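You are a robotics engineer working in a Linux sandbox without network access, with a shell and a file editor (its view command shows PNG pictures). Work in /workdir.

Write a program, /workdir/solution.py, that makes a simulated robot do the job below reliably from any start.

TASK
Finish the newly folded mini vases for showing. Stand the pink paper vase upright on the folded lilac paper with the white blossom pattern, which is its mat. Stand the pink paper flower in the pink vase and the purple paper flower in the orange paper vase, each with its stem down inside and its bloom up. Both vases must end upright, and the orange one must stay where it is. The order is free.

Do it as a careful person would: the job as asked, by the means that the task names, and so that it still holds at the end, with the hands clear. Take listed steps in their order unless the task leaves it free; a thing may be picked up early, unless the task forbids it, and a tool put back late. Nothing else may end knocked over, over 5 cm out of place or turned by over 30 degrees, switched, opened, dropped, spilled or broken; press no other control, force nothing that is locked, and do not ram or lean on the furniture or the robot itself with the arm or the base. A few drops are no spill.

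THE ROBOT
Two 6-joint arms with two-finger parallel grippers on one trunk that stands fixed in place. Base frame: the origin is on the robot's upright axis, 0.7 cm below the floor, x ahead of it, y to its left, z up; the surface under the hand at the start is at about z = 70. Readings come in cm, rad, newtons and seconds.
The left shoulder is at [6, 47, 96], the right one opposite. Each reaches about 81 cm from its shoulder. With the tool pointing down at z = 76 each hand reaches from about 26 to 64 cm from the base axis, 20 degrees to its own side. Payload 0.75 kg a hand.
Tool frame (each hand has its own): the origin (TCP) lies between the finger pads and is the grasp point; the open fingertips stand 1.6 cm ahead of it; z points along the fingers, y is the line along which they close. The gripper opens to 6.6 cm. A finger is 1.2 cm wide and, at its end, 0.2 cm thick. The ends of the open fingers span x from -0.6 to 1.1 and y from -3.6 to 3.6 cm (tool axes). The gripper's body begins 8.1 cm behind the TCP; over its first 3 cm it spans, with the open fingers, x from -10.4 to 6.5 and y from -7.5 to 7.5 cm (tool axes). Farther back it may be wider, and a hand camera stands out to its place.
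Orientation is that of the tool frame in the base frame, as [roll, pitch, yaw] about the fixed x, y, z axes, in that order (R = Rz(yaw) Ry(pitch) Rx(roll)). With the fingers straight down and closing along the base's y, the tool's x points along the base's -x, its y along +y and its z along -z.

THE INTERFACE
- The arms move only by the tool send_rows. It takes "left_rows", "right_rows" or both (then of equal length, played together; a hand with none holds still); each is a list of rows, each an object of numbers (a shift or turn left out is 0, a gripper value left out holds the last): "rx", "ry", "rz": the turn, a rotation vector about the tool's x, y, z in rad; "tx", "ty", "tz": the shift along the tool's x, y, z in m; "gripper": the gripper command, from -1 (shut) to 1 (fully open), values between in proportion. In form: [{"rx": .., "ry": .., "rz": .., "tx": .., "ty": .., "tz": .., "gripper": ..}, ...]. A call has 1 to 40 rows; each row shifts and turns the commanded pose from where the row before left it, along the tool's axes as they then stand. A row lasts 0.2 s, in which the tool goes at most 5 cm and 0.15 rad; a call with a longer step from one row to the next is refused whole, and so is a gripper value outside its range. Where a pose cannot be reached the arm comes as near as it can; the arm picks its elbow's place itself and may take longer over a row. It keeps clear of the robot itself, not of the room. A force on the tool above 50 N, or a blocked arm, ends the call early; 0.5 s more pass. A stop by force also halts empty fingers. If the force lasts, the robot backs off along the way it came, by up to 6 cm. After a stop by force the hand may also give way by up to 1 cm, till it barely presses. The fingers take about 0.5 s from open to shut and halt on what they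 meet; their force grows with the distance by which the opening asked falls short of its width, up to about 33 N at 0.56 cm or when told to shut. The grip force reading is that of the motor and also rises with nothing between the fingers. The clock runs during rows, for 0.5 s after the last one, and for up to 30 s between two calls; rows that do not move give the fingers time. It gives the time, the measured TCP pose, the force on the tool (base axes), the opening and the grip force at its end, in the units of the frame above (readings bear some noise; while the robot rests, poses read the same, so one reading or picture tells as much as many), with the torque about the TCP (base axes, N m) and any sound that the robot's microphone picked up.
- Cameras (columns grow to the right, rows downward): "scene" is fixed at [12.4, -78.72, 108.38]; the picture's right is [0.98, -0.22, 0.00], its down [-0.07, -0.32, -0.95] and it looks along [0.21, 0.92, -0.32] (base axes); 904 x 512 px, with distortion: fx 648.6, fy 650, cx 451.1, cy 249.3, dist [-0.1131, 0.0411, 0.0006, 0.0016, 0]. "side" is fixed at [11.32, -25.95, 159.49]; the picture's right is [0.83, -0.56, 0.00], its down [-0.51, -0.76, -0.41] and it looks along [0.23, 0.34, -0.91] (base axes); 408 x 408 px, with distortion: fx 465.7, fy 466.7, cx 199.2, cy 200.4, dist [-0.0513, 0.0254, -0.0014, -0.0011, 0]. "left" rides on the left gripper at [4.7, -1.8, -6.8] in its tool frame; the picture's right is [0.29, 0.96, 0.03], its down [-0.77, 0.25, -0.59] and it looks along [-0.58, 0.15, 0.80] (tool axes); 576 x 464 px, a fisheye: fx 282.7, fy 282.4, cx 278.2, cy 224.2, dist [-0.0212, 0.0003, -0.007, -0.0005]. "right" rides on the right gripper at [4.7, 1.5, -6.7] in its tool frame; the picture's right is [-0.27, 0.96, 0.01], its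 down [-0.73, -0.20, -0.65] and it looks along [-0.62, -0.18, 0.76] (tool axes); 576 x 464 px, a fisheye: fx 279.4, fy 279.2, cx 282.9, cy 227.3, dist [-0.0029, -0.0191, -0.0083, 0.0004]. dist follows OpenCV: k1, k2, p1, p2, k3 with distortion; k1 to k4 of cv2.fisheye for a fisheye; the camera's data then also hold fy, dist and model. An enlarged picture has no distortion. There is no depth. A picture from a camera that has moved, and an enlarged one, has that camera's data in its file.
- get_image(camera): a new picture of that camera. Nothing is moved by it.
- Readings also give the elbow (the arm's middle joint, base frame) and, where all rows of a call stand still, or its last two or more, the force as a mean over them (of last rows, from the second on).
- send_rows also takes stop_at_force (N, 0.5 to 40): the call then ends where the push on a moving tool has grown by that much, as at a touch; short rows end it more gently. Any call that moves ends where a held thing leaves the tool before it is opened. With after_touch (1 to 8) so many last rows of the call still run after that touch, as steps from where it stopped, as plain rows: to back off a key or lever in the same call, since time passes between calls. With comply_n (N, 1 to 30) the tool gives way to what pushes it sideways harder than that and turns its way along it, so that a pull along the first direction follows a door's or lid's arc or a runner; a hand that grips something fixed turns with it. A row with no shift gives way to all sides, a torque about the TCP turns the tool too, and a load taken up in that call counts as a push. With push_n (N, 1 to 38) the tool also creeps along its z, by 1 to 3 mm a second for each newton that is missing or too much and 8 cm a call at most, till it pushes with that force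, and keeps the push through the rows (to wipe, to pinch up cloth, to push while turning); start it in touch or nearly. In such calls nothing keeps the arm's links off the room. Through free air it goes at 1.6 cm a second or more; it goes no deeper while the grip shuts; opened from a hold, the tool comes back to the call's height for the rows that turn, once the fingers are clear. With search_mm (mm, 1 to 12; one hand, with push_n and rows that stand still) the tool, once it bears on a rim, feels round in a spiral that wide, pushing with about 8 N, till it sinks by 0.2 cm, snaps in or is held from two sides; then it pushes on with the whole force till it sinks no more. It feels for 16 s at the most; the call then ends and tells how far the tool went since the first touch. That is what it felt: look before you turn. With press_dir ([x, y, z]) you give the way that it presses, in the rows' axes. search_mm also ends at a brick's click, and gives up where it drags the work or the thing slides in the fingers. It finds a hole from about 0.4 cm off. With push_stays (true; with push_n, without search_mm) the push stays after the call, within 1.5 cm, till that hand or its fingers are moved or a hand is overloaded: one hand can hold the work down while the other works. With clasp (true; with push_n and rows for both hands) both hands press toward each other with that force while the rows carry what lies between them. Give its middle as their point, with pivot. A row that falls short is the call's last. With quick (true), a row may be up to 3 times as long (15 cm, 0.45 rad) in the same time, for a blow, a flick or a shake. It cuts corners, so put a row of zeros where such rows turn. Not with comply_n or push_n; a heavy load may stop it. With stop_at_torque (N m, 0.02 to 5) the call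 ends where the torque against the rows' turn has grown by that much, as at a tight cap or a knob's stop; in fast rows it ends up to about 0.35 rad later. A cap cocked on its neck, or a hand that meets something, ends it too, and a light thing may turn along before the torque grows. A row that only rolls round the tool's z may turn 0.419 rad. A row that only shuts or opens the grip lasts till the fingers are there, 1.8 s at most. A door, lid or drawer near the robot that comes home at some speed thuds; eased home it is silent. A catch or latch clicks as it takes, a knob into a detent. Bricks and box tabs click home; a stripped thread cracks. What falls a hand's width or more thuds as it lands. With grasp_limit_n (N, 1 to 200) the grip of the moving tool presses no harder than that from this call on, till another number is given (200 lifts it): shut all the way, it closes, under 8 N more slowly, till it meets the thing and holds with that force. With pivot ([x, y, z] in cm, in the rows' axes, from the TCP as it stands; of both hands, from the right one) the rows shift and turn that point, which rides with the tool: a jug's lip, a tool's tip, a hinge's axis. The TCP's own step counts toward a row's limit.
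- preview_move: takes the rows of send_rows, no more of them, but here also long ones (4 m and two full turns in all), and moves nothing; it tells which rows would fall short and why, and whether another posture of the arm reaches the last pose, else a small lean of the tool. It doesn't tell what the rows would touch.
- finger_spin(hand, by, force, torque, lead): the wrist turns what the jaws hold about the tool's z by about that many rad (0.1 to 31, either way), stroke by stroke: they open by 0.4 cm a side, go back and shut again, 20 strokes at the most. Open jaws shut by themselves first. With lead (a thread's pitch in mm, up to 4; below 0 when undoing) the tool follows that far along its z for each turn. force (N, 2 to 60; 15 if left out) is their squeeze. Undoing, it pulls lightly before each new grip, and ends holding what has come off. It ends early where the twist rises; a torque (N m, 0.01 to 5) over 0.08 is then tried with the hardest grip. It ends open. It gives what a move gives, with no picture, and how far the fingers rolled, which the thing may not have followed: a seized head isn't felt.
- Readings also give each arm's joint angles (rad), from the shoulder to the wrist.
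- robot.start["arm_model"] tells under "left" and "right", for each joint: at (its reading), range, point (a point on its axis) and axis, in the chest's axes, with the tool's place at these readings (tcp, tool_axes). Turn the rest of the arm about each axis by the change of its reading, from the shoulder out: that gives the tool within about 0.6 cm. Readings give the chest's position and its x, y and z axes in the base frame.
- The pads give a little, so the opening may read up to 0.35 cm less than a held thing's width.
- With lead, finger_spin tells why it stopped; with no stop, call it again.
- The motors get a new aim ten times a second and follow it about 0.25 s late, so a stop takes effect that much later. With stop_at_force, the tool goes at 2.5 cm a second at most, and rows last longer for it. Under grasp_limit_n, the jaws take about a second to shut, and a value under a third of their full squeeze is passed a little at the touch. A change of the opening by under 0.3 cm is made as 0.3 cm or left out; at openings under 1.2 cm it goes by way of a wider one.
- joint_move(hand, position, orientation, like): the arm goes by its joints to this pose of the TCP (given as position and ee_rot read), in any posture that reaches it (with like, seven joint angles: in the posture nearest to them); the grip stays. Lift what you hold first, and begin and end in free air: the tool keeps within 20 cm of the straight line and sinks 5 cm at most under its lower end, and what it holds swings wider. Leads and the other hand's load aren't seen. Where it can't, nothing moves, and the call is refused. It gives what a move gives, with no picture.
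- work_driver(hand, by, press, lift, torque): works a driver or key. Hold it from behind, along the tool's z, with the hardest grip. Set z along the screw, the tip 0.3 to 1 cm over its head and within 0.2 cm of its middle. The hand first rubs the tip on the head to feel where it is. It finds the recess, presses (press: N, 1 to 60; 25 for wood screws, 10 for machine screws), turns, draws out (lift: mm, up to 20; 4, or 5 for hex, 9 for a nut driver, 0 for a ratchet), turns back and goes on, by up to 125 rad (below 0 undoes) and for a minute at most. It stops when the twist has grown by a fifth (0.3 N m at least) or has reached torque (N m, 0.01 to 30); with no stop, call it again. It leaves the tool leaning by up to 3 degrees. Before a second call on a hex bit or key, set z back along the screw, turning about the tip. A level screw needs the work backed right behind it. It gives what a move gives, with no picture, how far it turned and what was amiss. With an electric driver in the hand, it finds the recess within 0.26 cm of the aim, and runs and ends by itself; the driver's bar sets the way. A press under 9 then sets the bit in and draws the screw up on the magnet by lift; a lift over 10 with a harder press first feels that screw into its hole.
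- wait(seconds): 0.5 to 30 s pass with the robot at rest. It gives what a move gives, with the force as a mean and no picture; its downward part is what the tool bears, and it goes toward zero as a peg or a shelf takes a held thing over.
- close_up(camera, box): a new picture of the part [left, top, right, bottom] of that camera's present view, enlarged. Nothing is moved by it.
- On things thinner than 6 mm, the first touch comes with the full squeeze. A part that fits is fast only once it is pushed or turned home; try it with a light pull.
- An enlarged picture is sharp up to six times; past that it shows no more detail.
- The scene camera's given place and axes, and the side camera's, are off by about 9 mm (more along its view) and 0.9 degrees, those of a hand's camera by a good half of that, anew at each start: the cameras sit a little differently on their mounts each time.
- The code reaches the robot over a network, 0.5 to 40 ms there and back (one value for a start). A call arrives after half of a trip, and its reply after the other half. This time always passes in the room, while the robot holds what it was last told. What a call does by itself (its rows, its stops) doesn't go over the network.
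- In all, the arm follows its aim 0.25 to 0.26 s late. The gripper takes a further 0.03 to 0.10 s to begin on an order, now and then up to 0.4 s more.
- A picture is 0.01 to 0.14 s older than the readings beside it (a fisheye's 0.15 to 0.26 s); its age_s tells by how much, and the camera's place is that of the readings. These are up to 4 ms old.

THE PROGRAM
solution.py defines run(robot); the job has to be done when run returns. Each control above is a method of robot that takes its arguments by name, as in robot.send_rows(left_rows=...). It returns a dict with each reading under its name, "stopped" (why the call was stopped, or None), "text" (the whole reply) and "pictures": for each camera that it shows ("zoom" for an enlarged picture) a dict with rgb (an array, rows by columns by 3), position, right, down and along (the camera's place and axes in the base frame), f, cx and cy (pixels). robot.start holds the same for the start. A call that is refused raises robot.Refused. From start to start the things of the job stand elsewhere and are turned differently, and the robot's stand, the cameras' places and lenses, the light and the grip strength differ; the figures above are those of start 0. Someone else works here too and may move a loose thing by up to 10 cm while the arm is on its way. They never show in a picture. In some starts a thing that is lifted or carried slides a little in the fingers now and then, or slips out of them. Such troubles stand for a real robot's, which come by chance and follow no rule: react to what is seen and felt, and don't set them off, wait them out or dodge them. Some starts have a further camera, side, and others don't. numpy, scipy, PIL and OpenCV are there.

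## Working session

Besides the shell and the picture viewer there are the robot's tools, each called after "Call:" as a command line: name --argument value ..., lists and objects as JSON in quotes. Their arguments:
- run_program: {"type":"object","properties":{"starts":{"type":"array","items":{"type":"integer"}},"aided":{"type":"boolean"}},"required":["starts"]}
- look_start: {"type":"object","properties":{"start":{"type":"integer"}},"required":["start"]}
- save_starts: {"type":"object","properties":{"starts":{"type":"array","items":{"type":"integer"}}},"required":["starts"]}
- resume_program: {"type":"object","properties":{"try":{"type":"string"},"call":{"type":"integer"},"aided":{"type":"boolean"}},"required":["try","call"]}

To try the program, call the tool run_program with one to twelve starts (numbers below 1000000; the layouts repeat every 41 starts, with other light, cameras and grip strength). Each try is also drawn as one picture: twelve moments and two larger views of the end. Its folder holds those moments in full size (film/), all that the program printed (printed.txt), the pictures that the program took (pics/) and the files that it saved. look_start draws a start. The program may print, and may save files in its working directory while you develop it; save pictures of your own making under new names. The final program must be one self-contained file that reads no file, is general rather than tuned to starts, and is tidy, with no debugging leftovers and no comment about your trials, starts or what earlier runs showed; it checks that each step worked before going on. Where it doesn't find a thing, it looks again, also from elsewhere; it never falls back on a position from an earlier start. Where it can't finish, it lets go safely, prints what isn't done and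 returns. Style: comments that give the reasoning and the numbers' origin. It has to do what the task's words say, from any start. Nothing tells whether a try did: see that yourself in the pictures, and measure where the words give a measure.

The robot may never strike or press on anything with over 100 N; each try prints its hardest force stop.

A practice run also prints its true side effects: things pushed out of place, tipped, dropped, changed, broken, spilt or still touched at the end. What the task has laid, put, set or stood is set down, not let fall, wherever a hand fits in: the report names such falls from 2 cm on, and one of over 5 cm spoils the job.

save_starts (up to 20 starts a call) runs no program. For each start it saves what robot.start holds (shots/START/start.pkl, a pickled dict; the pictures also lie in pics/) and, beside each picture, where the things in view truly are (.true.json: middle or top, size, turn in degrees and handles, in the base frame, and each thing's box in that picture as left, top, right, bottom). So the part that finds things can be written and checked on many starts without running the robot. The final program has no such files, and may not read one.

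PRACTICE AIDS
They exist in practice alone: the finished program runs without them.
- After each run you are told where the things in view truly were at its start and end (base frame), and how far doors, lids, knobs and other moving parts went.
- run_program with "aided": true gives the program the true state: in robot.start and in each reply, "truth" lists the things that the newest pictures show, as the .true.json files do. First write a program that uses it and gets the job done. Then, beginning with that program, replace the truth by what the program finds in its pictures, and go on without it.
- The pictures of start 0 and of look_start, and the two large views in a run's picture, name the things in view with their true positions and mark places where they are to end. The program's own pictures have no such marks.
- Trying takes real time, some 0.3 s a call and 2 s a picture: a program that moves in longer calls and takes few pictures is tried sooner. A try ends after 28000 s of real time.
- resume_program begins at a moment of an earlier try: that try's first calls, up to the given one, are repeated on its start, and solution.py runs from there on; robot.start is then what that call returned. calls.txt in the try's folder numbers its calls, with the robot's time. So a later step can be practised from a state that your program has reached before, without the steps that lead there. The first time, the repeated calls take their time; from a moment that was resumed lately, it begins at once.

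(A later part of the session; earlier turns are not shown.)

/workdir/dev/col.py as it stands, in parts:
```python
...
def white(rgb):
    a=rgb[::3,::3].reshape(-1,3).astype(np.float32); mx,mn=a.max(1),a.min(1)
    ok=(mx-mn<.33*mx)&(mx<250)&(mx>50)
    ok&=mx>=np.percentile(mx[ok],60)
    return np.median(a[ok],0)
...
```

```bash
mkdir -p /workdir/src; cd /workdir/src; cat > 1_geometry.py <<'E'
"""Stand the pink paper vase on its mat, and a paper flower in each of the two vases.

A vase's mouth leaves a flower some 3 mm of room, while the hands are read up to 2 cm wrong. So
the program fits outline models of the things to enlarged pictures, and solves from all of these
sightings together for the things' places and for the errors of the cameras and the arms. A flower
is taken with the hand leaning over its bloom: once the stem hangs down, the hand still points a
little downward and stays off the table. What no arm can bring to its goal in one grip is first
set down somewhere handier.

Lengths are in cm and angles in rad. Poses are 4 x 4 matrices; most helpers also take stacks.
"""
import itertools
from collections import namedtuple

import cv2
import numpy as np
from scipy.spatial import cKDTree
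from scipy.spatial.transform import Rotation

X, Y, Z = np.eye(3)


class Setback(Exception):
    """A step did not work. The job goes on with a fresh look at the table."""


# ---------------------------------------------------------------------------------------------
# Poses
# ---------------------------------------------------------------------------------------------

def shift(offset):
    offset = np.asarray(offset, float)
    pose = np.tile(np.eye(4), offset.shape[:-1] + (1, 1))
    pose[..., :3, 3] = offset
    return pose


def turn(axis, angle=1.0):
    """The turn by the rotation vector axis * angle."""
    vector = np.asarray(axis, float) * np.asarray(angle, float)[..., None]
    pose = shift(np.zeros_like(vector))
    matrix = Rotation.from_rotvec(vector.reshape(-1, 3)).as_matrix()
    pose[..., :3, :3] = matrix.reshape(vector.shape + (3,))
    return pose


def origin(pose):
    return pose[..., :3, 3]


def inverse(pose):
    return np.linalg.inv(pose)


def carried(pose, points):
    """Points of a pose's own frame, in the frame that the pose is given in."""
    return np.atleast_2d(points) @ pose[..., :3, :3].swapaxes(-1, -2) + origin(pose)[..., None, :]


def nudged(pose, change):
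    """The pose shifted by change[:3] and turned about its own origin by change[3:]."""
    at = origin(pose)
    return shift(at + change[..., :3]) @ turn(change[..., 3:]) @ shift(-at) @ pose


def difference(pose, base):
    """The change that nudges base into pose."""
    matrix = pose[..., :3, :3] @ base[..., :3, :3].swapaxes(-1, -2)
    vector = Rotation.from_matrix(matrix.reshape(-1, 3, 3)).as_rotvec().reshape(matrix.shape[:-1])
    return np.concatenate([origin(pose) - origin(base), vector], -1)


def length(vectors):
    return np.linalg.norm(vectors, axis=-1)


def unit(vectors):
    return vectors / length(vectors)[..., None]


def ramp(value, zero, one):
    return np.clip((value - zero) / (one - zero), 0, 1)


def circle(steps):
    return np.arange(steps) * 2 * np.pi / steps


# ---------------------------------------------------------------------------------------------
# Shapes. The figures are the things' proportions, measured from their outlines, for a flower
# 10 cm long. Vases and flowers share one scale, which is found from the pictures.
# ---------------------------------------------------------------------------------------------

VASE_HEIGHT = 5.33
VASE_RADIUS = 2.17          # to the belly and the flaps' tips, across the faces
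STEM_END = -4.98            # a flower's x runs from the stem's end to the bloom, its y to the leaf
STEM_DEPTH = 0.93           # the stem is a strip that stands on its edge
FINGERTIP = np.array([0.32, 0.0, 1.6])      # middle of the fingers' end edges, in the tool frame
FULL_GAP = 6.6


class Shape:
    """Convex parts, each with the name of the mask that it shows in ("own": its own colour)."""

    def __init__(self, parts, shows=lambda points: np.ones(len(points), bool)):
        self.points = np.concatenate([points for points, _ in parts])
        ends = np.cumsum([len(points) for points, _ in parts])
        self.parts = [(np.arange(end - len(points), end), mask)
                      for end, (points, mask) in zip(ends, parts)]
        self.shows = shows      # tells real edges from those where the model is cut off
        self.middle = (self.points.min(0) + self.points.max(0)) / 2


def vase_shape():
    """A square foot, a belly, four flaps and the dark square of the mouth; z is its axis."""
    quarters = turn(Z, circle(4))
    body = [(1.65, 1.65, 0), (2.155, 0.1, 1.29), (2.155, -0.1, 1.29), (1.515, 1.23, 4.68),
            (1.515, -1.23, 4.68), (1.18, 1.18, VASE_HEIGHT)]
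    flap = [(1.18, 1.18, VASE_HEIGHT), (1.18, -1.18, VASE_HEIGHT), (1.57, 1.45, 4.39),
            (1.57, -1.45, 4.39), (VASE_RADIUS, 0, 3.52)]
    return Shape([(carried(quarters, body).reshape(-1, 3), "own"),
                  (carried(quarters, (1.12, 1.12, VASE_HEIGHT)).reshape(-1, 3), "mouth")]
                 + [(points, "own") for points in carried(quarters, flap)])


def flower_parts():
    """A wavy stem, a leaf and seven petals, lying on z = 0."""
    stem = [[(x, y + side * half, z) for side in (-1, 1) for z in (low, high)]
            for x, y, half, low, high in (
                (STEM_END, 0.02, 0.10, 0.02, 0.93), (-4.0, -0.09, 0.13, 0.02, 0.93),
                (-3.2, -0.20, 0.15, 0.02, 0.92), (-2.2, -0.44, 0.17, 0.02, 0.92),
                (-1.2, -0.44, 0.19, 0.02, 0.92), (-0.2, -0.38, 0.20, 0.03, 0.93),
                (0.6, -0.20, 0.22, 0.04, 0.93), (1.4, 0.0, 0.21, 0.09, 0.97),
                (3.13, 0.0, 0.19, 0.20, 1.05))]
    leaf = [(x, y + side, z + edge * half) for side in (-0.015, 0.015) for edge in (-1, 1)
            for x, y, z, half in ((-3.27, -0.10, 0.46, 0.45), (-1.98, 0.37, 0.54, 0.43),
                                  (-0.86, 0.79, 0.60, 0.39), (-0.06, 1.08, 0.65, 0.02))]
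    petal = [(0, 0, 1.14), (0, 0, 0), (1.94, 0, 0), (1.77, 0.37, 0.43), (1.77, -0.37, 0.43),
             (1.33, 0.61, 0.94), (1.33, -0.61, 0.94)]
    petals = carried(shift(3.09 * X) @ turn(Z, 0.831 * np.arange(-3, 4)), petal)
    return ([(np.array(a + b), "green") for a, b in zip(stem, stem[1:])]
            + [(np.array(leaf), "green")] + [(points, "own") for points in petals])


def finger_shape(gap):
    """The last 3 cm of both fingers, in the tool frame."""
    corners = [(-0.17, 0, 1.6), (0.81, 0, 1.6), (-0.17, 0.17, 1.6), (0.81, 0.17, 1.6),
               (-1.25, 0.29, -1.5), (1.72, 0.29, -1.5), (-1.25, 1.57, -1.5), (1.42, 1.57, -1.5)]
    return Shape([(np.array([(x, side * (gap / 2 + y), z) for x, y, z in corners]), "finger")
                  for side in (-1, 1)], shows=lambda points: points[:, 2] > -1.2)


VASE = vase_shape()
FLOWER = Shape(flower_parts())


E
cat > 2_vision.py <<'E'
# ---------------------------------------------------------------------------------------------
# Pictures and outline fitting
# ---------------------------------------------------------------------------------------------

# Hue (degrees), its half range and the least saturation of each paper, with the table as white.
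# The ranges end short of the red (about 4), yellow (53) and lilac (-59) things around.
COLOURS = {"pink": (-21, 20, 0.24), "purple": (-95, 22, 0.27), "orange": (28, 14, 0.45),
           "green": (86, 28, 0.24)}


class Picture:
    def __init__(self, data):
        self.data = data
        self.focal = np.array([data["f"], data.get("fy", data["f"])])
        self.centre = np.array([data["cx"], data["cy"]])
        self.size = np.array(data["rgb"].shape[1::-1])
        rgb = cv2.GaussianBlur(data["rgb"].astype(np.float32), (0, 0), 0.8)
        self.rgb = rgb / self.table_colour(rgb[::4, ::4].reshape(-1, 3))
        self.hue, self.saturation, self.value = cv2.split(cv2.cvtColor(self.rgb, cv2.COLOR_RGB2HSV))
        self.masks = {}

    @staticmethod
    def table_colour(pixels):
        """The table is the bright, nearly grey surface: dividing by it removes the colour cast."""
        high, low = pixels.max(1), pixels.min(1)
        grey = (high - low < 0.3 * high) & (high > 0.4 * np.percentile(high, 97))
        unclipped = grey & (high < 250)
        if unclipped.sum() > 0.3 * grey.sum():
            grey = unclipped
        if not grey.any():
            return np.float32(200)
        return np.median(pixels[grey & (high >= np.median(high[grey]))], 0)

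    def mask(self, name):
        """How much each pixel belongs to a class, from 0 to 1."""
        if name not in self.masks:
            if name == "robot":
                mask = ramp(self.value, 0.5, 0.35) * ramp(self.saturation, 0.4, 0.3)
            elif name == "finger":
                mask = ramp(self.value, 0.7, 0.3)
            elif name == "mouth":
                mask = ramp(self.value, 0.55, 0.2) * ramp(self.saturation, 0.15, 0.3)
            else:
                hue, spread, least = COLOURS[name]
                away = np.abs((self.hue - hue + 180) % 360 - 180)
                mask = (ramp(away, spread + 4, spread - 4) * ramp(self.value, 0.04, 0.08)
                        * ramp(self.saturation, least - 0.08, least + 0.08))
            self.masks[name] = mask.astype(np.float32)
        return self.masks[name]

    def project(self, points):
        """Pixels of points in the camera's frame (x right, y down, z along)."""
        flat = points[..., :2] / np.maximum(points[..., 2:], 0.1)
        model, k = self.data.get("model"), self.data.get("dist")
        if model == "fisheye":
            aside = length(points[..., :2])[..., None] + 1e-9
            angle = np.minimum(np.arctan2(aside, points[..., 2:]), 1.4)
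            flat = points[..., :2] / aside * angle * np.polyval([*k[::-1], 1], angle ** 2)
        elif model:
            flat = flat * np.polyval([k[1], k[0], 1], length(flat)[..., None] ** 2)
        return flat * self.focal + self.centre

    def ray(self, pixel):
        """The direction, in the camera's frame, that a pixel of a whole picture looks in."""
        flat = ((np.asarray(pixel) - self.centre) / self.focal).reshape(1, 1, 2)
        lens = cv2.fisheye if self.data.get("model") == "fisheye" else cv2
        dist = np.array(self.data.get("dist", [0.0] * 4), float)
        return unit(np.append(lens.undistortPoints(flat, np.eye(3), dist).ravel(), 1))

    def holds(self, pixels, border=0):
        return ((pixels >= border) & (pixels <= self.size - 1 - border)).all(-1)


def sampled(image, pixels):
    return cv2.remap(image, pixels.astype(np.float32), None, cv2.INTER_LINEAR,
                     borderMode=cv2.BORDER_REPLICATE)


def paint_hull(canvas, pixels):
    hull = cv2.convexHull(np.round(np.clip(pixels, -4000, 4000) * 8).astype(np.int32))
    cv2.fillConvexPoly(canvas, hull, 1, shift=3)


# pose: the thing in the camera's frame; information: inverse covariance of a nudge of it;
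# seen: share of the outline that lies on an edge; match: the same, of what the robot doesn't hide.
Fit = namedtuple("Fit", "pose information seen match")


class OutlineFitter:
    """Fits one shape to one enlarged picture."""

    def __init__(self, picture, shape, colour, scale):
        self.picture, self.shape, self.scale = picture, shape, scale
        self.parts = [(index, colour if mask == "own" else mask) for index, mask in shape.parts]

    def points(self, pose):
        return carried(pose, self.shape.points * self.scale)

    def pixels_per_cm(self, pose):
        depth = carried(pose, self.shape.middle * self.scale)[0, 2]
        return self.picture.focal[0] / max(depth, 1.0)

    def slide(self, pose, slack):
        """Shift the pose across the view to where its area covers its colours best."""
        picture, density = self.picture, self.pixels_per_cm(pose)
        zoom = min(1.0, 6 / density)       # 6 px a cm still show the stem
        pad = int(slack * density * zoom) + 1
        size = np.maximum(np.round(picture.size * zoom), 1).astype(int)
        pixels = picture.project(self.points(pose)) * size / picture.size + pad
        hidden = cv2.resize(picture.mask("robot"), size, interpolation=cv2.INTER_AREA)
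        score = 0
        for name in sorted({name for _, name in self.parts} - {"mouth"}):
            area = np.zeros(size[::-1] + 2 * pad, np.float32)
            for index, mask in self.parts:
                if mask == name:
                    paint_hull(area, pixels[index])
            ring = cv2.dilate(area, np.ones((7, 7))) - area
            found = cv2.resize(picture.mask(name), size, interpolation=cv2.INTER_AREA)
            # Its colour inside counts for it, any other against it; the robot's black is neutral.
            inside = found - 0.5 * np.clip(1 - found - hidden, 0, 1)
            score = (score + cv2.matchTemplate(area, inside, cv2.TM_CCORR)
                     - 0.6 * cv2.matchTemplate(ring, found, cv2.TM_CCORR))
        row, column = np.unravel_index(score.argmax(), score.shape)
        offset = np.array([pad - column, pad - row, 0]) / zoom / density
        return score.max() / zoom ** 2, shift(offset) @ pose

    def outline(self, pose):
        """Points every 1.5 mm round the outline: own place, outward normal in the picture, mask."""
        picture = self.picture
        corners = picture.project(self.points(pose))
        covered = np.zeros(picture.size[::-1], np.uint8)
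        edges = []
        for index, mask in self.parts:
            hull = index[cv2.convexHull(corners[index].astype(np.float32), returnPoints=False)[:, 0]]
            edges += [(a, b, mask) for a, b in zip(hull, np.roll(hull, -1))]
            if mask != "mouth":
                paint_hull(covered, corners[hull])
        first, last, masks = map(np.array, zip(*edges))
        along = corners[last] - corners[first]
        counts = np.round(length(along) / (0.15 * self.pixels_per_cm(pose))).clip(0, 60).astype(int)
        edge = np.repeat(np.arange(len(edges)), counts)
        share = np.concatenate([(np.arange(n) + 0.5) / max(n, 1) for n in counts])[:, None]
        own = self.shape.points[first[edge]] * (1 - share) + self.shape.points[last[edge]] * share
        normals = unit(along[edge, ::-1] * (1, -1))
        beside = np.round(picture.project(carried(pose, own * self.scale)) + 2 * normals)
        column, row = beside.clip(0, picture.size - 1).astype(int).T
        free = (covered[row, column] == 0) | (masks[edge] == "mouth") | ~picture.holds(beside)
        keep = free & self.shape.shows(own)
        return own[keep] * self.scale, normals[keep], masks[edge][keep]

    def edges_near(self, pixels, normals, masks, reach):
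        """Along each normal, where the mask ends: that pixel, whether it does, whether in view."""
        steps = np.arange(-17, 18) * max(reach / 14, 0.7)
        lines = pixels[:, None] + steps[:, None] * normals[:, None]
        profile = np.zeros(lines.shape[:2], np.float32)
        for name in set(masks):
            profile[masks == name] = sampled(self.picture.mask(name), lines[masks == name])
        robot = sampled(self.picture.mask("robot"), lines) * (masks != "finger")[:, None]
        between = ((steps[1:] + steps[:-1]) / 2).astype(np.float32)
        window = np.array([[0.5, 0.9, 1, 0.9, 0.5]], np.float32)
        drop = cv2.filter2D(-np.diff(profile), -1, window)
        moment = cv2.filter2D(-np.diff(profile) * between, -1, window)
        best = (drop * np.exp(-0.5 * (between / max(reach, 2)) ** 2))[:, 2:-3].argmax(1) + 2
        each = np.arange(len(best))
        offset = moment[each, best] / np.maximum(drop[each, best], 1e-3)
        inside = self.picture.holds(pixels, border=3)
        # An edge against the robot may be the robot's own, so it is left out.
        found = inside & (drop[each, best] > 0.45) & (robot[each, best + 3] < 0.5)
        return pixels + offset[:, None] * normals, found, inside & (robot[:, 20] < 0.5)

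    def refine(self, guess):
        """Pull the outline onto the edges, searching ever less far; None if it finds too few."""
        pose = guess
        # A weak pull to the guess steadies what one view cannot tell: depth and tilt.
        leash = 1 / np.array([2, 2, 1 + 0.1 * guess[2, 3], 0.15, 0.15, 0.15]) ** 2
        for reach in (0.6, 0.5, 0.4, 0.3, 0.2, 0.15, 0.1, 0.1):
            own, normals, masks = self.outline(pose)
            if len(own) < 20:
                return None
            density = self.pixels_per_cm(pose)
            pixels = self.picture.project(carried(pose, own))
            edges, found, in_view = self.edges_near(pixels, normals, masks, reach * density)
            if found.sum() < 20:
                return None
            noise = max(0.05, reach / 2, 1 / density)
            for _ in range(3):
                points = carried(pose, own)
                pixels = self.picture.project(points)
                miss = ((edges - pixels) * normals).sum(1) / density
                moved = self.picture.project(points + 0.01 * np.eye(3)[:, None]) - pixels
                slope = (moved * normals).sum(2).T / 0.01 / density
                slope = np.hstack([slope, np.cross(points - origin(pose), slope)])
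                weight = found / (noise ** 2 + 2 * miss ** 2)
                information = slope.T @ (slope * weight[:, None])
                pull = slope.T @ (weight * miss) - leash * difference(pose, guess)
                pose = nudged(pose, np.linalg.solve(information + np.diag(leash), pull))
        good = (found & (np.abs(miss) < max(0.07, 1 / density))).sum()
        return Fit(pose, information, good / len(own), good / max((in_view | found).sum(), 1))

    def best(self, guesses, slack):
        """The best fit from the few guesses that cover the colours best, or None."""
        slid = sorted((self.slide(guess, slack) for guess in guesses), key=lambda pair: -pair[0])
        fits = [self.refine(pose) for score, pose in slid[:3] if score > 0]
        return max((fit for fit in fits if fit), key=lambda fit: fit.seen, default=None)


E
cat > 3_estimate.py <<'E'
# ---------------------------------------------------------------------------------------------
# One estimate of everything that is uncertain
# ---------------------------------------------------------------------------------------------

class Estimate:
    """Robust least squares over all sightings so far.

    The unknowns are the errors of cameras and arms, the table's height, the things' scale, and a
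    place for each look at a thing, since it may have been moved between two looks.
    """

    def __init__(self):
        self.values, self.means, self.spreads = np.zeros((3, 0))
        self.sightings = []
        # Only loose guesses for a table and for mini vases; the cameras settle both.
        self.table_index = self.unknowns([10.0], [75.0])
        self.scale_index = self.unknowns([0.2], [1.05])

    table = property(lambda self: self.values[self.table_index[0]])
    scale = property(lambda self: self.values[self.scale_index[0]])

    def unknowns(self, spreads, means=0.0):
        index = len(self.values) + np.arange(len(spreads))
        means = np.broadcast_to(means, len(spreads))
        self.values, self.means = np.append(self.values, means), np.append(self.means, means)
        self.spreads = np.append(self.spreads, spreads)
        return index

    def solve(self):
        for step in range(12):
            matrix = np.diag(self.spreads ** -2)
            pull = (self.means - self.values) / self.spreads ** 2
            for sighting in self.sightings:
                index = sighting.index
                trials = np.tile(self.values, (len(index) + 1, 1))
                trials[np.arange(len(index)) + 1, index] += 1e-5
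                misses = sighting.miss(trials)
                slope = (misses[1:] - misses[0]).T / 1e-5
                # A new sighting is far off at first, so outliers are discounted only later.
                trusted = step < 2 and sighting.error is None
                weight = 1.0 if trusted else 1 / (1 + misses[0] @ misses[0] / 25)
                matrix[np.ix_(index, index)] += weight * slope.T @ slope
                pull[index] -= weight * slope.T @ misses[0]
            change = np.linalg.solve(matrix, pull)
            self.values = self.values + change
            if step >= 2 and change @ pull < 0.05:
                break
        for sighting in self.sightings:
            sighting.error = length(sighting.miss(self.values))

    def add(self, sightings):
        """Take in new sightings, and return those that agree with the rest."""
        kept, before = list(sightings), self.values
        self.sightings += kept
        while kept:
            self.solve()
            worst = max(kept, key=lambda sighting: sighting.error)
            if worst.error < 7:       # standard deviations over six numbers; about 2.5 is usual
                break
            kept.remove(worst)
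            self.sightings.remove(worst)
            self.values = before
            for sighting in kept:
                sighting.error = None
        return kept


class Place:
    """An unknown pose near a guess: over the table or, with a holder, in that arm's tool frame."""

    def __init__(self, estimate, guess, spreads, holder=None):
        self.estimate, self.holder = estimate, holder
        self.guess = inverse(holder.tool()) @ guess if holder else shift(-estimate.table * Z) @ guess
        self.own_index = estimate.unknowns(spreads)
        self.index = np.append(self.own_index, holder.index if holder else estimate.table_index)

    def pose(self, values=None, joints=None):
        values = self.estimate.values if values is None else values
        frame = (self.holder.tool(joints, values) if self.holder
                 else shift(values[..., self.estimate.table_index] * Z))
        return frame @ nudged(self.guess, values[..., self.own_index])


class Sighting:
    """What one fit tells: the pose of a place in a camera's frame, up to the things' scale."""

    def __init__(self, camera, place, fit, scale=None):
        self.camera, self.place, self.fit, self.scale = camera, place, fit, scale
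        self.camera_joints = camera.arm and camera.arm.joints
        self.holder_joints = place.holder and place.holder.joints
        self.scale_index = place.estimate.scale_index
        self.index = np.unique(np.concatenate([camera.index, place.index, self.scale_index]))
        self.error = None
        # However sharp the edges: the models are good to 0.5 % in size and half a degree, and an
        # arm's joint readings to about 0.6 mm and 0.15 degrees at the hand.
        distance, ray = length(origin(fit.pose)), unit(origin(fit.pose))
        across = 0.03
        if camera.arm is not place.holder:
            across = np.hypot(0.06, 0.0025 * distance if camera.arm else 0)
        floor = np.diag([across ** 2] * 3 + [0.01 ** 2] * 3)
        floor[:3, :3] += np.outer(ray, ray) * (0.005 * distance) ** 2
        covariance = np.linalg.inv(fit.information + 1e-4 * np.eye(6)) + floor
        self.weights = np.linalg.inv(np.linalg.cholesky((covariance + covariance.T) / 2))

    def miss(self, values):
        pose = (inverse(self.camera.pose(values, self.camera_joints))
                @ self.place.pose(values, self.holder_joints))
        if self.scale:
            pose[..., :3, 3] *= self.scale / values[..., self.scale_index]
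        return difference(pose, self.fit.pose) @ self.weights.T


class Camera:
    def __init__(self, robot, name, estimate, arm=None):
        self.robot, self.name, self.estimate, self.arm = robot, name, estimate, arm
        data = robot.start["pictures"][name]
        self.lens = Picture(data)
        given = shift(data["position"])
        axes = np.column_stack([data["right"], data["down"], data["along"]])
        given[:3, :3] = Rotation.from_matrix(axes).as_matrix()
        self.mount = inverse(arm.tool()) @ given if arm else given
        # The stated errors: 9 mm and 0.9 degrees, more along the view; half that on a hand.
        self.own_index = estimate.unknowns([0.5, 0.5, 1.2] + [0.009] * 3 if arm
                                           else [0.7, 0.7, 1.5] + [0.014] * 3)
        self.index = np.append(self.own_index, arm.index) if arm else self.own_index

    def pose(self, values=None, joints=None):
        values = self.estimate.values if values is None else values
        pose = self.mount @ nudged(np.eye(4), values[..., self.own_index])
        return self.arm.tool(joints, values) @ pose if self.arm else pose

    def pixels(self, points):
        """Where points of the base frame fall in the whole picture, and whether they are in it."""
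        points = carried(inverse(self.pose()), points)
        pixels = self.lens.project(points)
        # Beyond 58 degrees from its axis a fisheye's picture is black.
        return pixels, self.lens.holds(pixels) & (unit(points)[:, 2] > 0.53)

    def picture(self):
        return Picture(self.robot.get_image(camera=self.name)["pictures"][self.name])

    def close_up(self, points, margin):
        """An enlarged picture of these points and a margin round them; None if out of view."""
        if self.pixels(points)[1].mean() < 0.3:
            return None
        sideways = margin * self.pose()[:3, :2].T
        pixels, _ = self.pixels(np.concatenate([points + side for side in (*sideways, *-sideways)]))
        low, high = pixels.min(0).clip(0, self.lens.size), pixels.max(0).clip(0, self.lens.size)
        try:
            reply = self.robot.close_up(camera=self.name, box=[float(v) for v in (*low, *high)])
        except self.robot.Refused:
            return None
        return Picture(reply["pictures"]["zoom"])


E
cat > 4_arm.py <<'E'
# ---------------------------------------------------------------------------------------------
# The arms
# ---------------------------------------------------------------------------------------------

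JOINTS = [0, 1, 3, 4, 5, 6]     # the third of the seven readings is a joint that cannot move
BRISK, GENTLE, SLOW = 3.0, 1.0, 0.35        # cm a row at the most; a row lasts 0.2 s


class Arm:
    """Waist, shoulder, elbow, and a roll-pitch-roll wrist whose axes meet in one point."""

    def __init__(self, robot, name, estimate):
        self.robot, self.name, self.estimate = robot, name, estimate
        model = robot.start["arm_model"][name]
        shoulder, elbow, wrist = np.array(model["point"])[[1, 3, 5]]
        self.shoulder = shoulder + robot.start["chest position"]
        self.upper, self.fore, self.hand = length(np.diff([shoulder, elbow, wrist, model["tcp"]], axis=0))
        # The upper arm is cranked: at a reading of zero the elbow stands this far forward.
        self.crank = np.arccos((elbow - shoulder)[2] / self.upper) * np.sign(
            np.cross(Z, elbow - shoulder) @ model["axis"][1]) - model["at"][1]
        self.mirror = np.sign(model["axis"][0][2])      # waist and rolls count the other way on one arm
        self.limits = np.array(model["range"])[JOINTS].T
        # The true hand is off by an error in each joint's zero, most at the wrist, and by a shift.
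        self.index = estimate.unknowns([0.025, 0.012, 0.012, 0.06, 0.05, 0.05, 0.6, 0.6, 0.4])
        self.read(robot.start)
        self.aim = self.joints
        # Friction stops a joint short of its aim, by this much when it moves down (first row) or
        # up its scale. The shoulder bears the arm's weight. These are refined as the arm moves.
        self.lag = np.array([[-2, -26, -3, -3, -3, -4], [2, 8, 8, 3, 3, 4]]) / 1000

    def read(self, reply):
        self.joints = np.array(reply[self.name + "_joint angles"])[JOINTS]
        self.gap = reply[self.name + "_finger_gap"]

    def links(self, joints):
        """Elbow and tool pose of the faultless arm."""
        waist, lift, bend, roll, pitch, spin = np.moveaxis(joints, -1, 0)
        root = shift(self.shoulder) @ turn(Z, self.mirror * waist)
        elbow = root @ turn(Y, lift + self.crank) @ shift(self.upper * Z)
        wrist = elbow @ turn(Y, bend - self.crank) @ shift(self.fore * Z)
        return elbow, (wrist @ turn(Z, self.mirror * roll) @ turn(Y, pitch)
                       @ turn(Z, self.mirror * spin) @ shift(self.hand * Z))

    def tool(self, joints=None, values=None):
        """Where the tool truly is at these joint readings."""
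        errors = (self.estimate.values if values is None else values)[..., self.index]
        joints = self.joints if joints is None else joints
        return shift(errors[..., 6:]) @ self.links(joints + errors[..., :6])[1]

    def wrist_joints(self, wrist):
        """Readings of waist, shoulder and elbow that bring the wrist there, or nearest to it."""
        errors = self.estimate.values[self.index]
        x, y, z = np.moveaxis(wrist - errors[6:] - self.shoulder, -1, 0)
        cosine = (x * x + y * y + z * z - self.upper ** 2 - self.fore ** 2) / (2 * self.upper * self.fore)
        bend = np.arccos(np.clip(cosine, -1, 1))
        lift = (np.arctan2(np.hypot(x, y), z)
                - np.arctan2(self.fore * np.sin(bend), self.upper + self.fore * np.cos(bend)))
        return np.stack([self.mirror * np.arctan2(y, x), lift - self.crank, bend + self.crank], -1) - errors[:3]

    def solve(self, pose):
        """Joint readings for a true tool pose. The wrist always bends the same way, so that no
        path has to pass through the straight wrist, where both rolls would have to flip."""
        errors = self.estimate.values[self.index]
        first = self.wrist_joints(origin(pose) - self.hand * pose[..., :3, 2])
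        waist, lift, bend = np.moveaxis(first + errors[:3], -1, 0)
        rest = turn(Y, -lift - bend) @ turn(Z, -self.mirror * waist) @ pose
        last = np.stack([self.mirror * np.arctan2(rest[..., 1, 2], rest[..., 0, 2]),
                         np.arccos(np.clip(rest[..., 2, 2], -1, 1)),
                         self.mirror * np.arctan2(rest[..., 2, 1], -rest[..., 2, 0])], -1)
        return np.concatenate([first, last - errors[3:6]], -1)

    def leeway(self, joints):
        """The least angle left to a joint's end, the stretched elbow or the straight wrist."""
        low, high = self.limits.copy()
        low[2], low[4] = self.crank + 0.15, 0.15
        return np.minimum(joints - low, high - joints).min(-1)

    def balls(self, joints, gap):
        """Centres and radii of balls that fill the fingers, the gripper and the arm."""
        side = gap / 2
        pairs = [(0.3, side + 0.2, 1.0, 0.6), (0.3, side + 0.6, -0.5, 1.1),         # fingertips
                 (-0.6, side + 1.1, -2.5, 1.1), (1.1, side + 1.1, -2.5, 1.1),
                 (-1.2, side + 1.6, -5.2, 1.5), (1.7, side + 1.6, -5.2, 1.5),
                 (0.3, 6.0, -9.0, 2.2), (-1.5, 2.3, -9.3, 2.2), (1.3, 2.3, -9.3, 2.2),     # rail
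                 (5.5, 1.4, -8.1, 1.8),                                             # hand camera
                 (-9.7, 1.0, -11.5, 1.9), (-7.2, 1.0, -12.4, 1.9)]                  # bracket
        own = np.array([(x, sign * y, z, radius) for x, y, z, radius in pairs for sign in (-1, 1)]
                       + [(-4, 0, -12.5, 2.3), (-0.7, 0, -12.5, 2.8), (0, 0, -16, 3.4),
                          (0, 0, -self.hand, 3.8)])
        hand = carried(self.tool(joints), own[:, :3])
        elbow = origin(self.links(joints)[0])[..., None, :]
        shares = np.linspace(0, 1, 6)[1:-1, None]
        arm = [elbow + (hand[..., -1:, :] - elbow) * shares, elbow,
               elbow + (self.shoulder - elbow) * shares]
        return np.concatenate([hand] + arm, -2), np.append(own[:, 3], [4.5] * 9)

    def send(self, rows, **options):
        for first in range(0, len(rows), 40):
            reply = self.robot.send_rows(**{self.name + "_rows": rows[first:first + 40]}, **options)
            self.read(reply)
            if reply["stopped"]:
                self.regain_aim()
                raise Setback(f"the {self.name} arm stopped: {reply['stopped']}")

    def regain_aim(self):
        """Rows count from the last aim, which is unknown after a stop: aim where the hand is."""
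        self.aim = self.joints
        pose = self.links(self.aim)[1]
        try:
            self.read(self.robot.joint_move(
                hand=self.name, position=origin(pose).tolist(),
                orientation=Rotation.from_matrix(pose[:3, :3]).as_euler("xyz").tolist(),
                like=np.insert(self.aim, 2, 0).tolist()))
        except self.robot.Refused:
            pass

    def follow(self, path, pace):
        """Go along a path of joint readings, easing in and out, and aiming ahead of the friction."""
        path = np.vstack([self.joints, path])
        poses = self.links(path)[1]
        steps = difference(poses[1:], poses[:-1])
        # Turning the hand or a joint counts as if it swung a lever of 28 or 22 cm.
        way = np.append(0, np.cumsum(1e-6 + np.max([length(steps[:, :3]), 28 * length(steps[:, 3:]),
                                                    22 * np.abs(np.diff(path, axis=0)).max(1)], 0)))
        count = int(way[-1] / pace) + 4
        speed = np.minimum(np.minimum(np.arange(count) + 1, count - np.arange(count)), 4)
        marks = np.cumsum(speed) / speed.sum() * way[-1]
        stations = np.column_stack([np.interp(marks, way, column) for column in path.T])
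        lead, sense, rows = self.aim - self.joints, np.zeros(6, int), []
        for previous, station in zip([self.joints, *stations], stations):
            moving = station != previous
            sense[moving] = np.sign(station - previous)[moving]
            lead[moving] = self.lag[(sense + 1) // 2, range(6)][moving]
            rows += self.rows_to(station + lead)
        self.send(rows)
        short = path[-1] - self.joints
        if np.abs(short).max() > 0.06:      # far more than friction leaves
            self.regain_aim()
            raise Setback(f"the {self.name} arm did not get where it was sent")
        for joint in np.flatnonzero(sense):
            # The light wrist joints stick and slip at random, so little is learnt from them.
            gain = 0.7 if joint < 3 else 0.3
            self.lag[(sense[joint] + 1) // 2, joint] += gain * np.clip(short[joint], -0.01, 0.01)

    def rows_to(self, aim):
        """The row that takes the aim there; two or more where one would be too long."""
        step = inverse(self.links(self.aim)[1]) @ self.links(aim)[1]
        change = difference(step, np.eye(4))
        if length(change[:3]) > 4.8 or length(change[3:]) > 0.145:
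            return self.rows_to((self.aim + aim) / 2) + self.rows_to(aim)
        self.aim = aim
        return [dict(zip(("tx", "ty", "tz", "rx", "ry", "rz"),
                         map(float, (*change[:3] / 100, *change[3:]))))]

    def line(self, goal):
        """Joint readings along the straight way to a pose; None if it leaves the arm's range."""
        start = self.tool()
        shares = np.linspace(0, 1, 13)[1:, None]
        path = self.solve(nudged(start, difference(goal, start) * shares))
        jump = np.abs(np.diff([self.joints, *path], axis=0)).max()
        return path if self.leeway(path).min() > 0 and jump < 0.4 else None

    def glide(self, goal, pace=GENTLE):
        path = self.line(goal)
        if path is None:
            raise Setback(f"the {self.name} arm cannot go on from here")
        self.follow(path, pace)

    def settle(self, goal, point=FINGERTIP, within=0.12):
        """Glide to a pose, and correct till this point of the tool frame is close to its goal."""
        self.glide(goal, SLOW)
        joints = self.solve(goal)
        for _ in range(5):
            if length(carried(goal, point) - carried(self.tool(), point))[0] < within:
                return
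            # The readings step by 1.5 mrad; a joint that near is better left at rest.
            self.follow(np.where(np.abs(joints - self.joints) > 0.0015, joints, self.joints), SLOW)

    def open_to(self, gap, rows=1):
        gaps = np.linspace(self.gap, gap, rows + 1)[1:]
        self.send([{"gripper": float(np.clip(2 * g / FULL_GAP - 1, -1, 1))} for g in gaps])

    def shut(self, force):
        self.send([{"gripper": -1.0}] * 3, grasp_limit_n=force)


E
```

```text
(no output)
```

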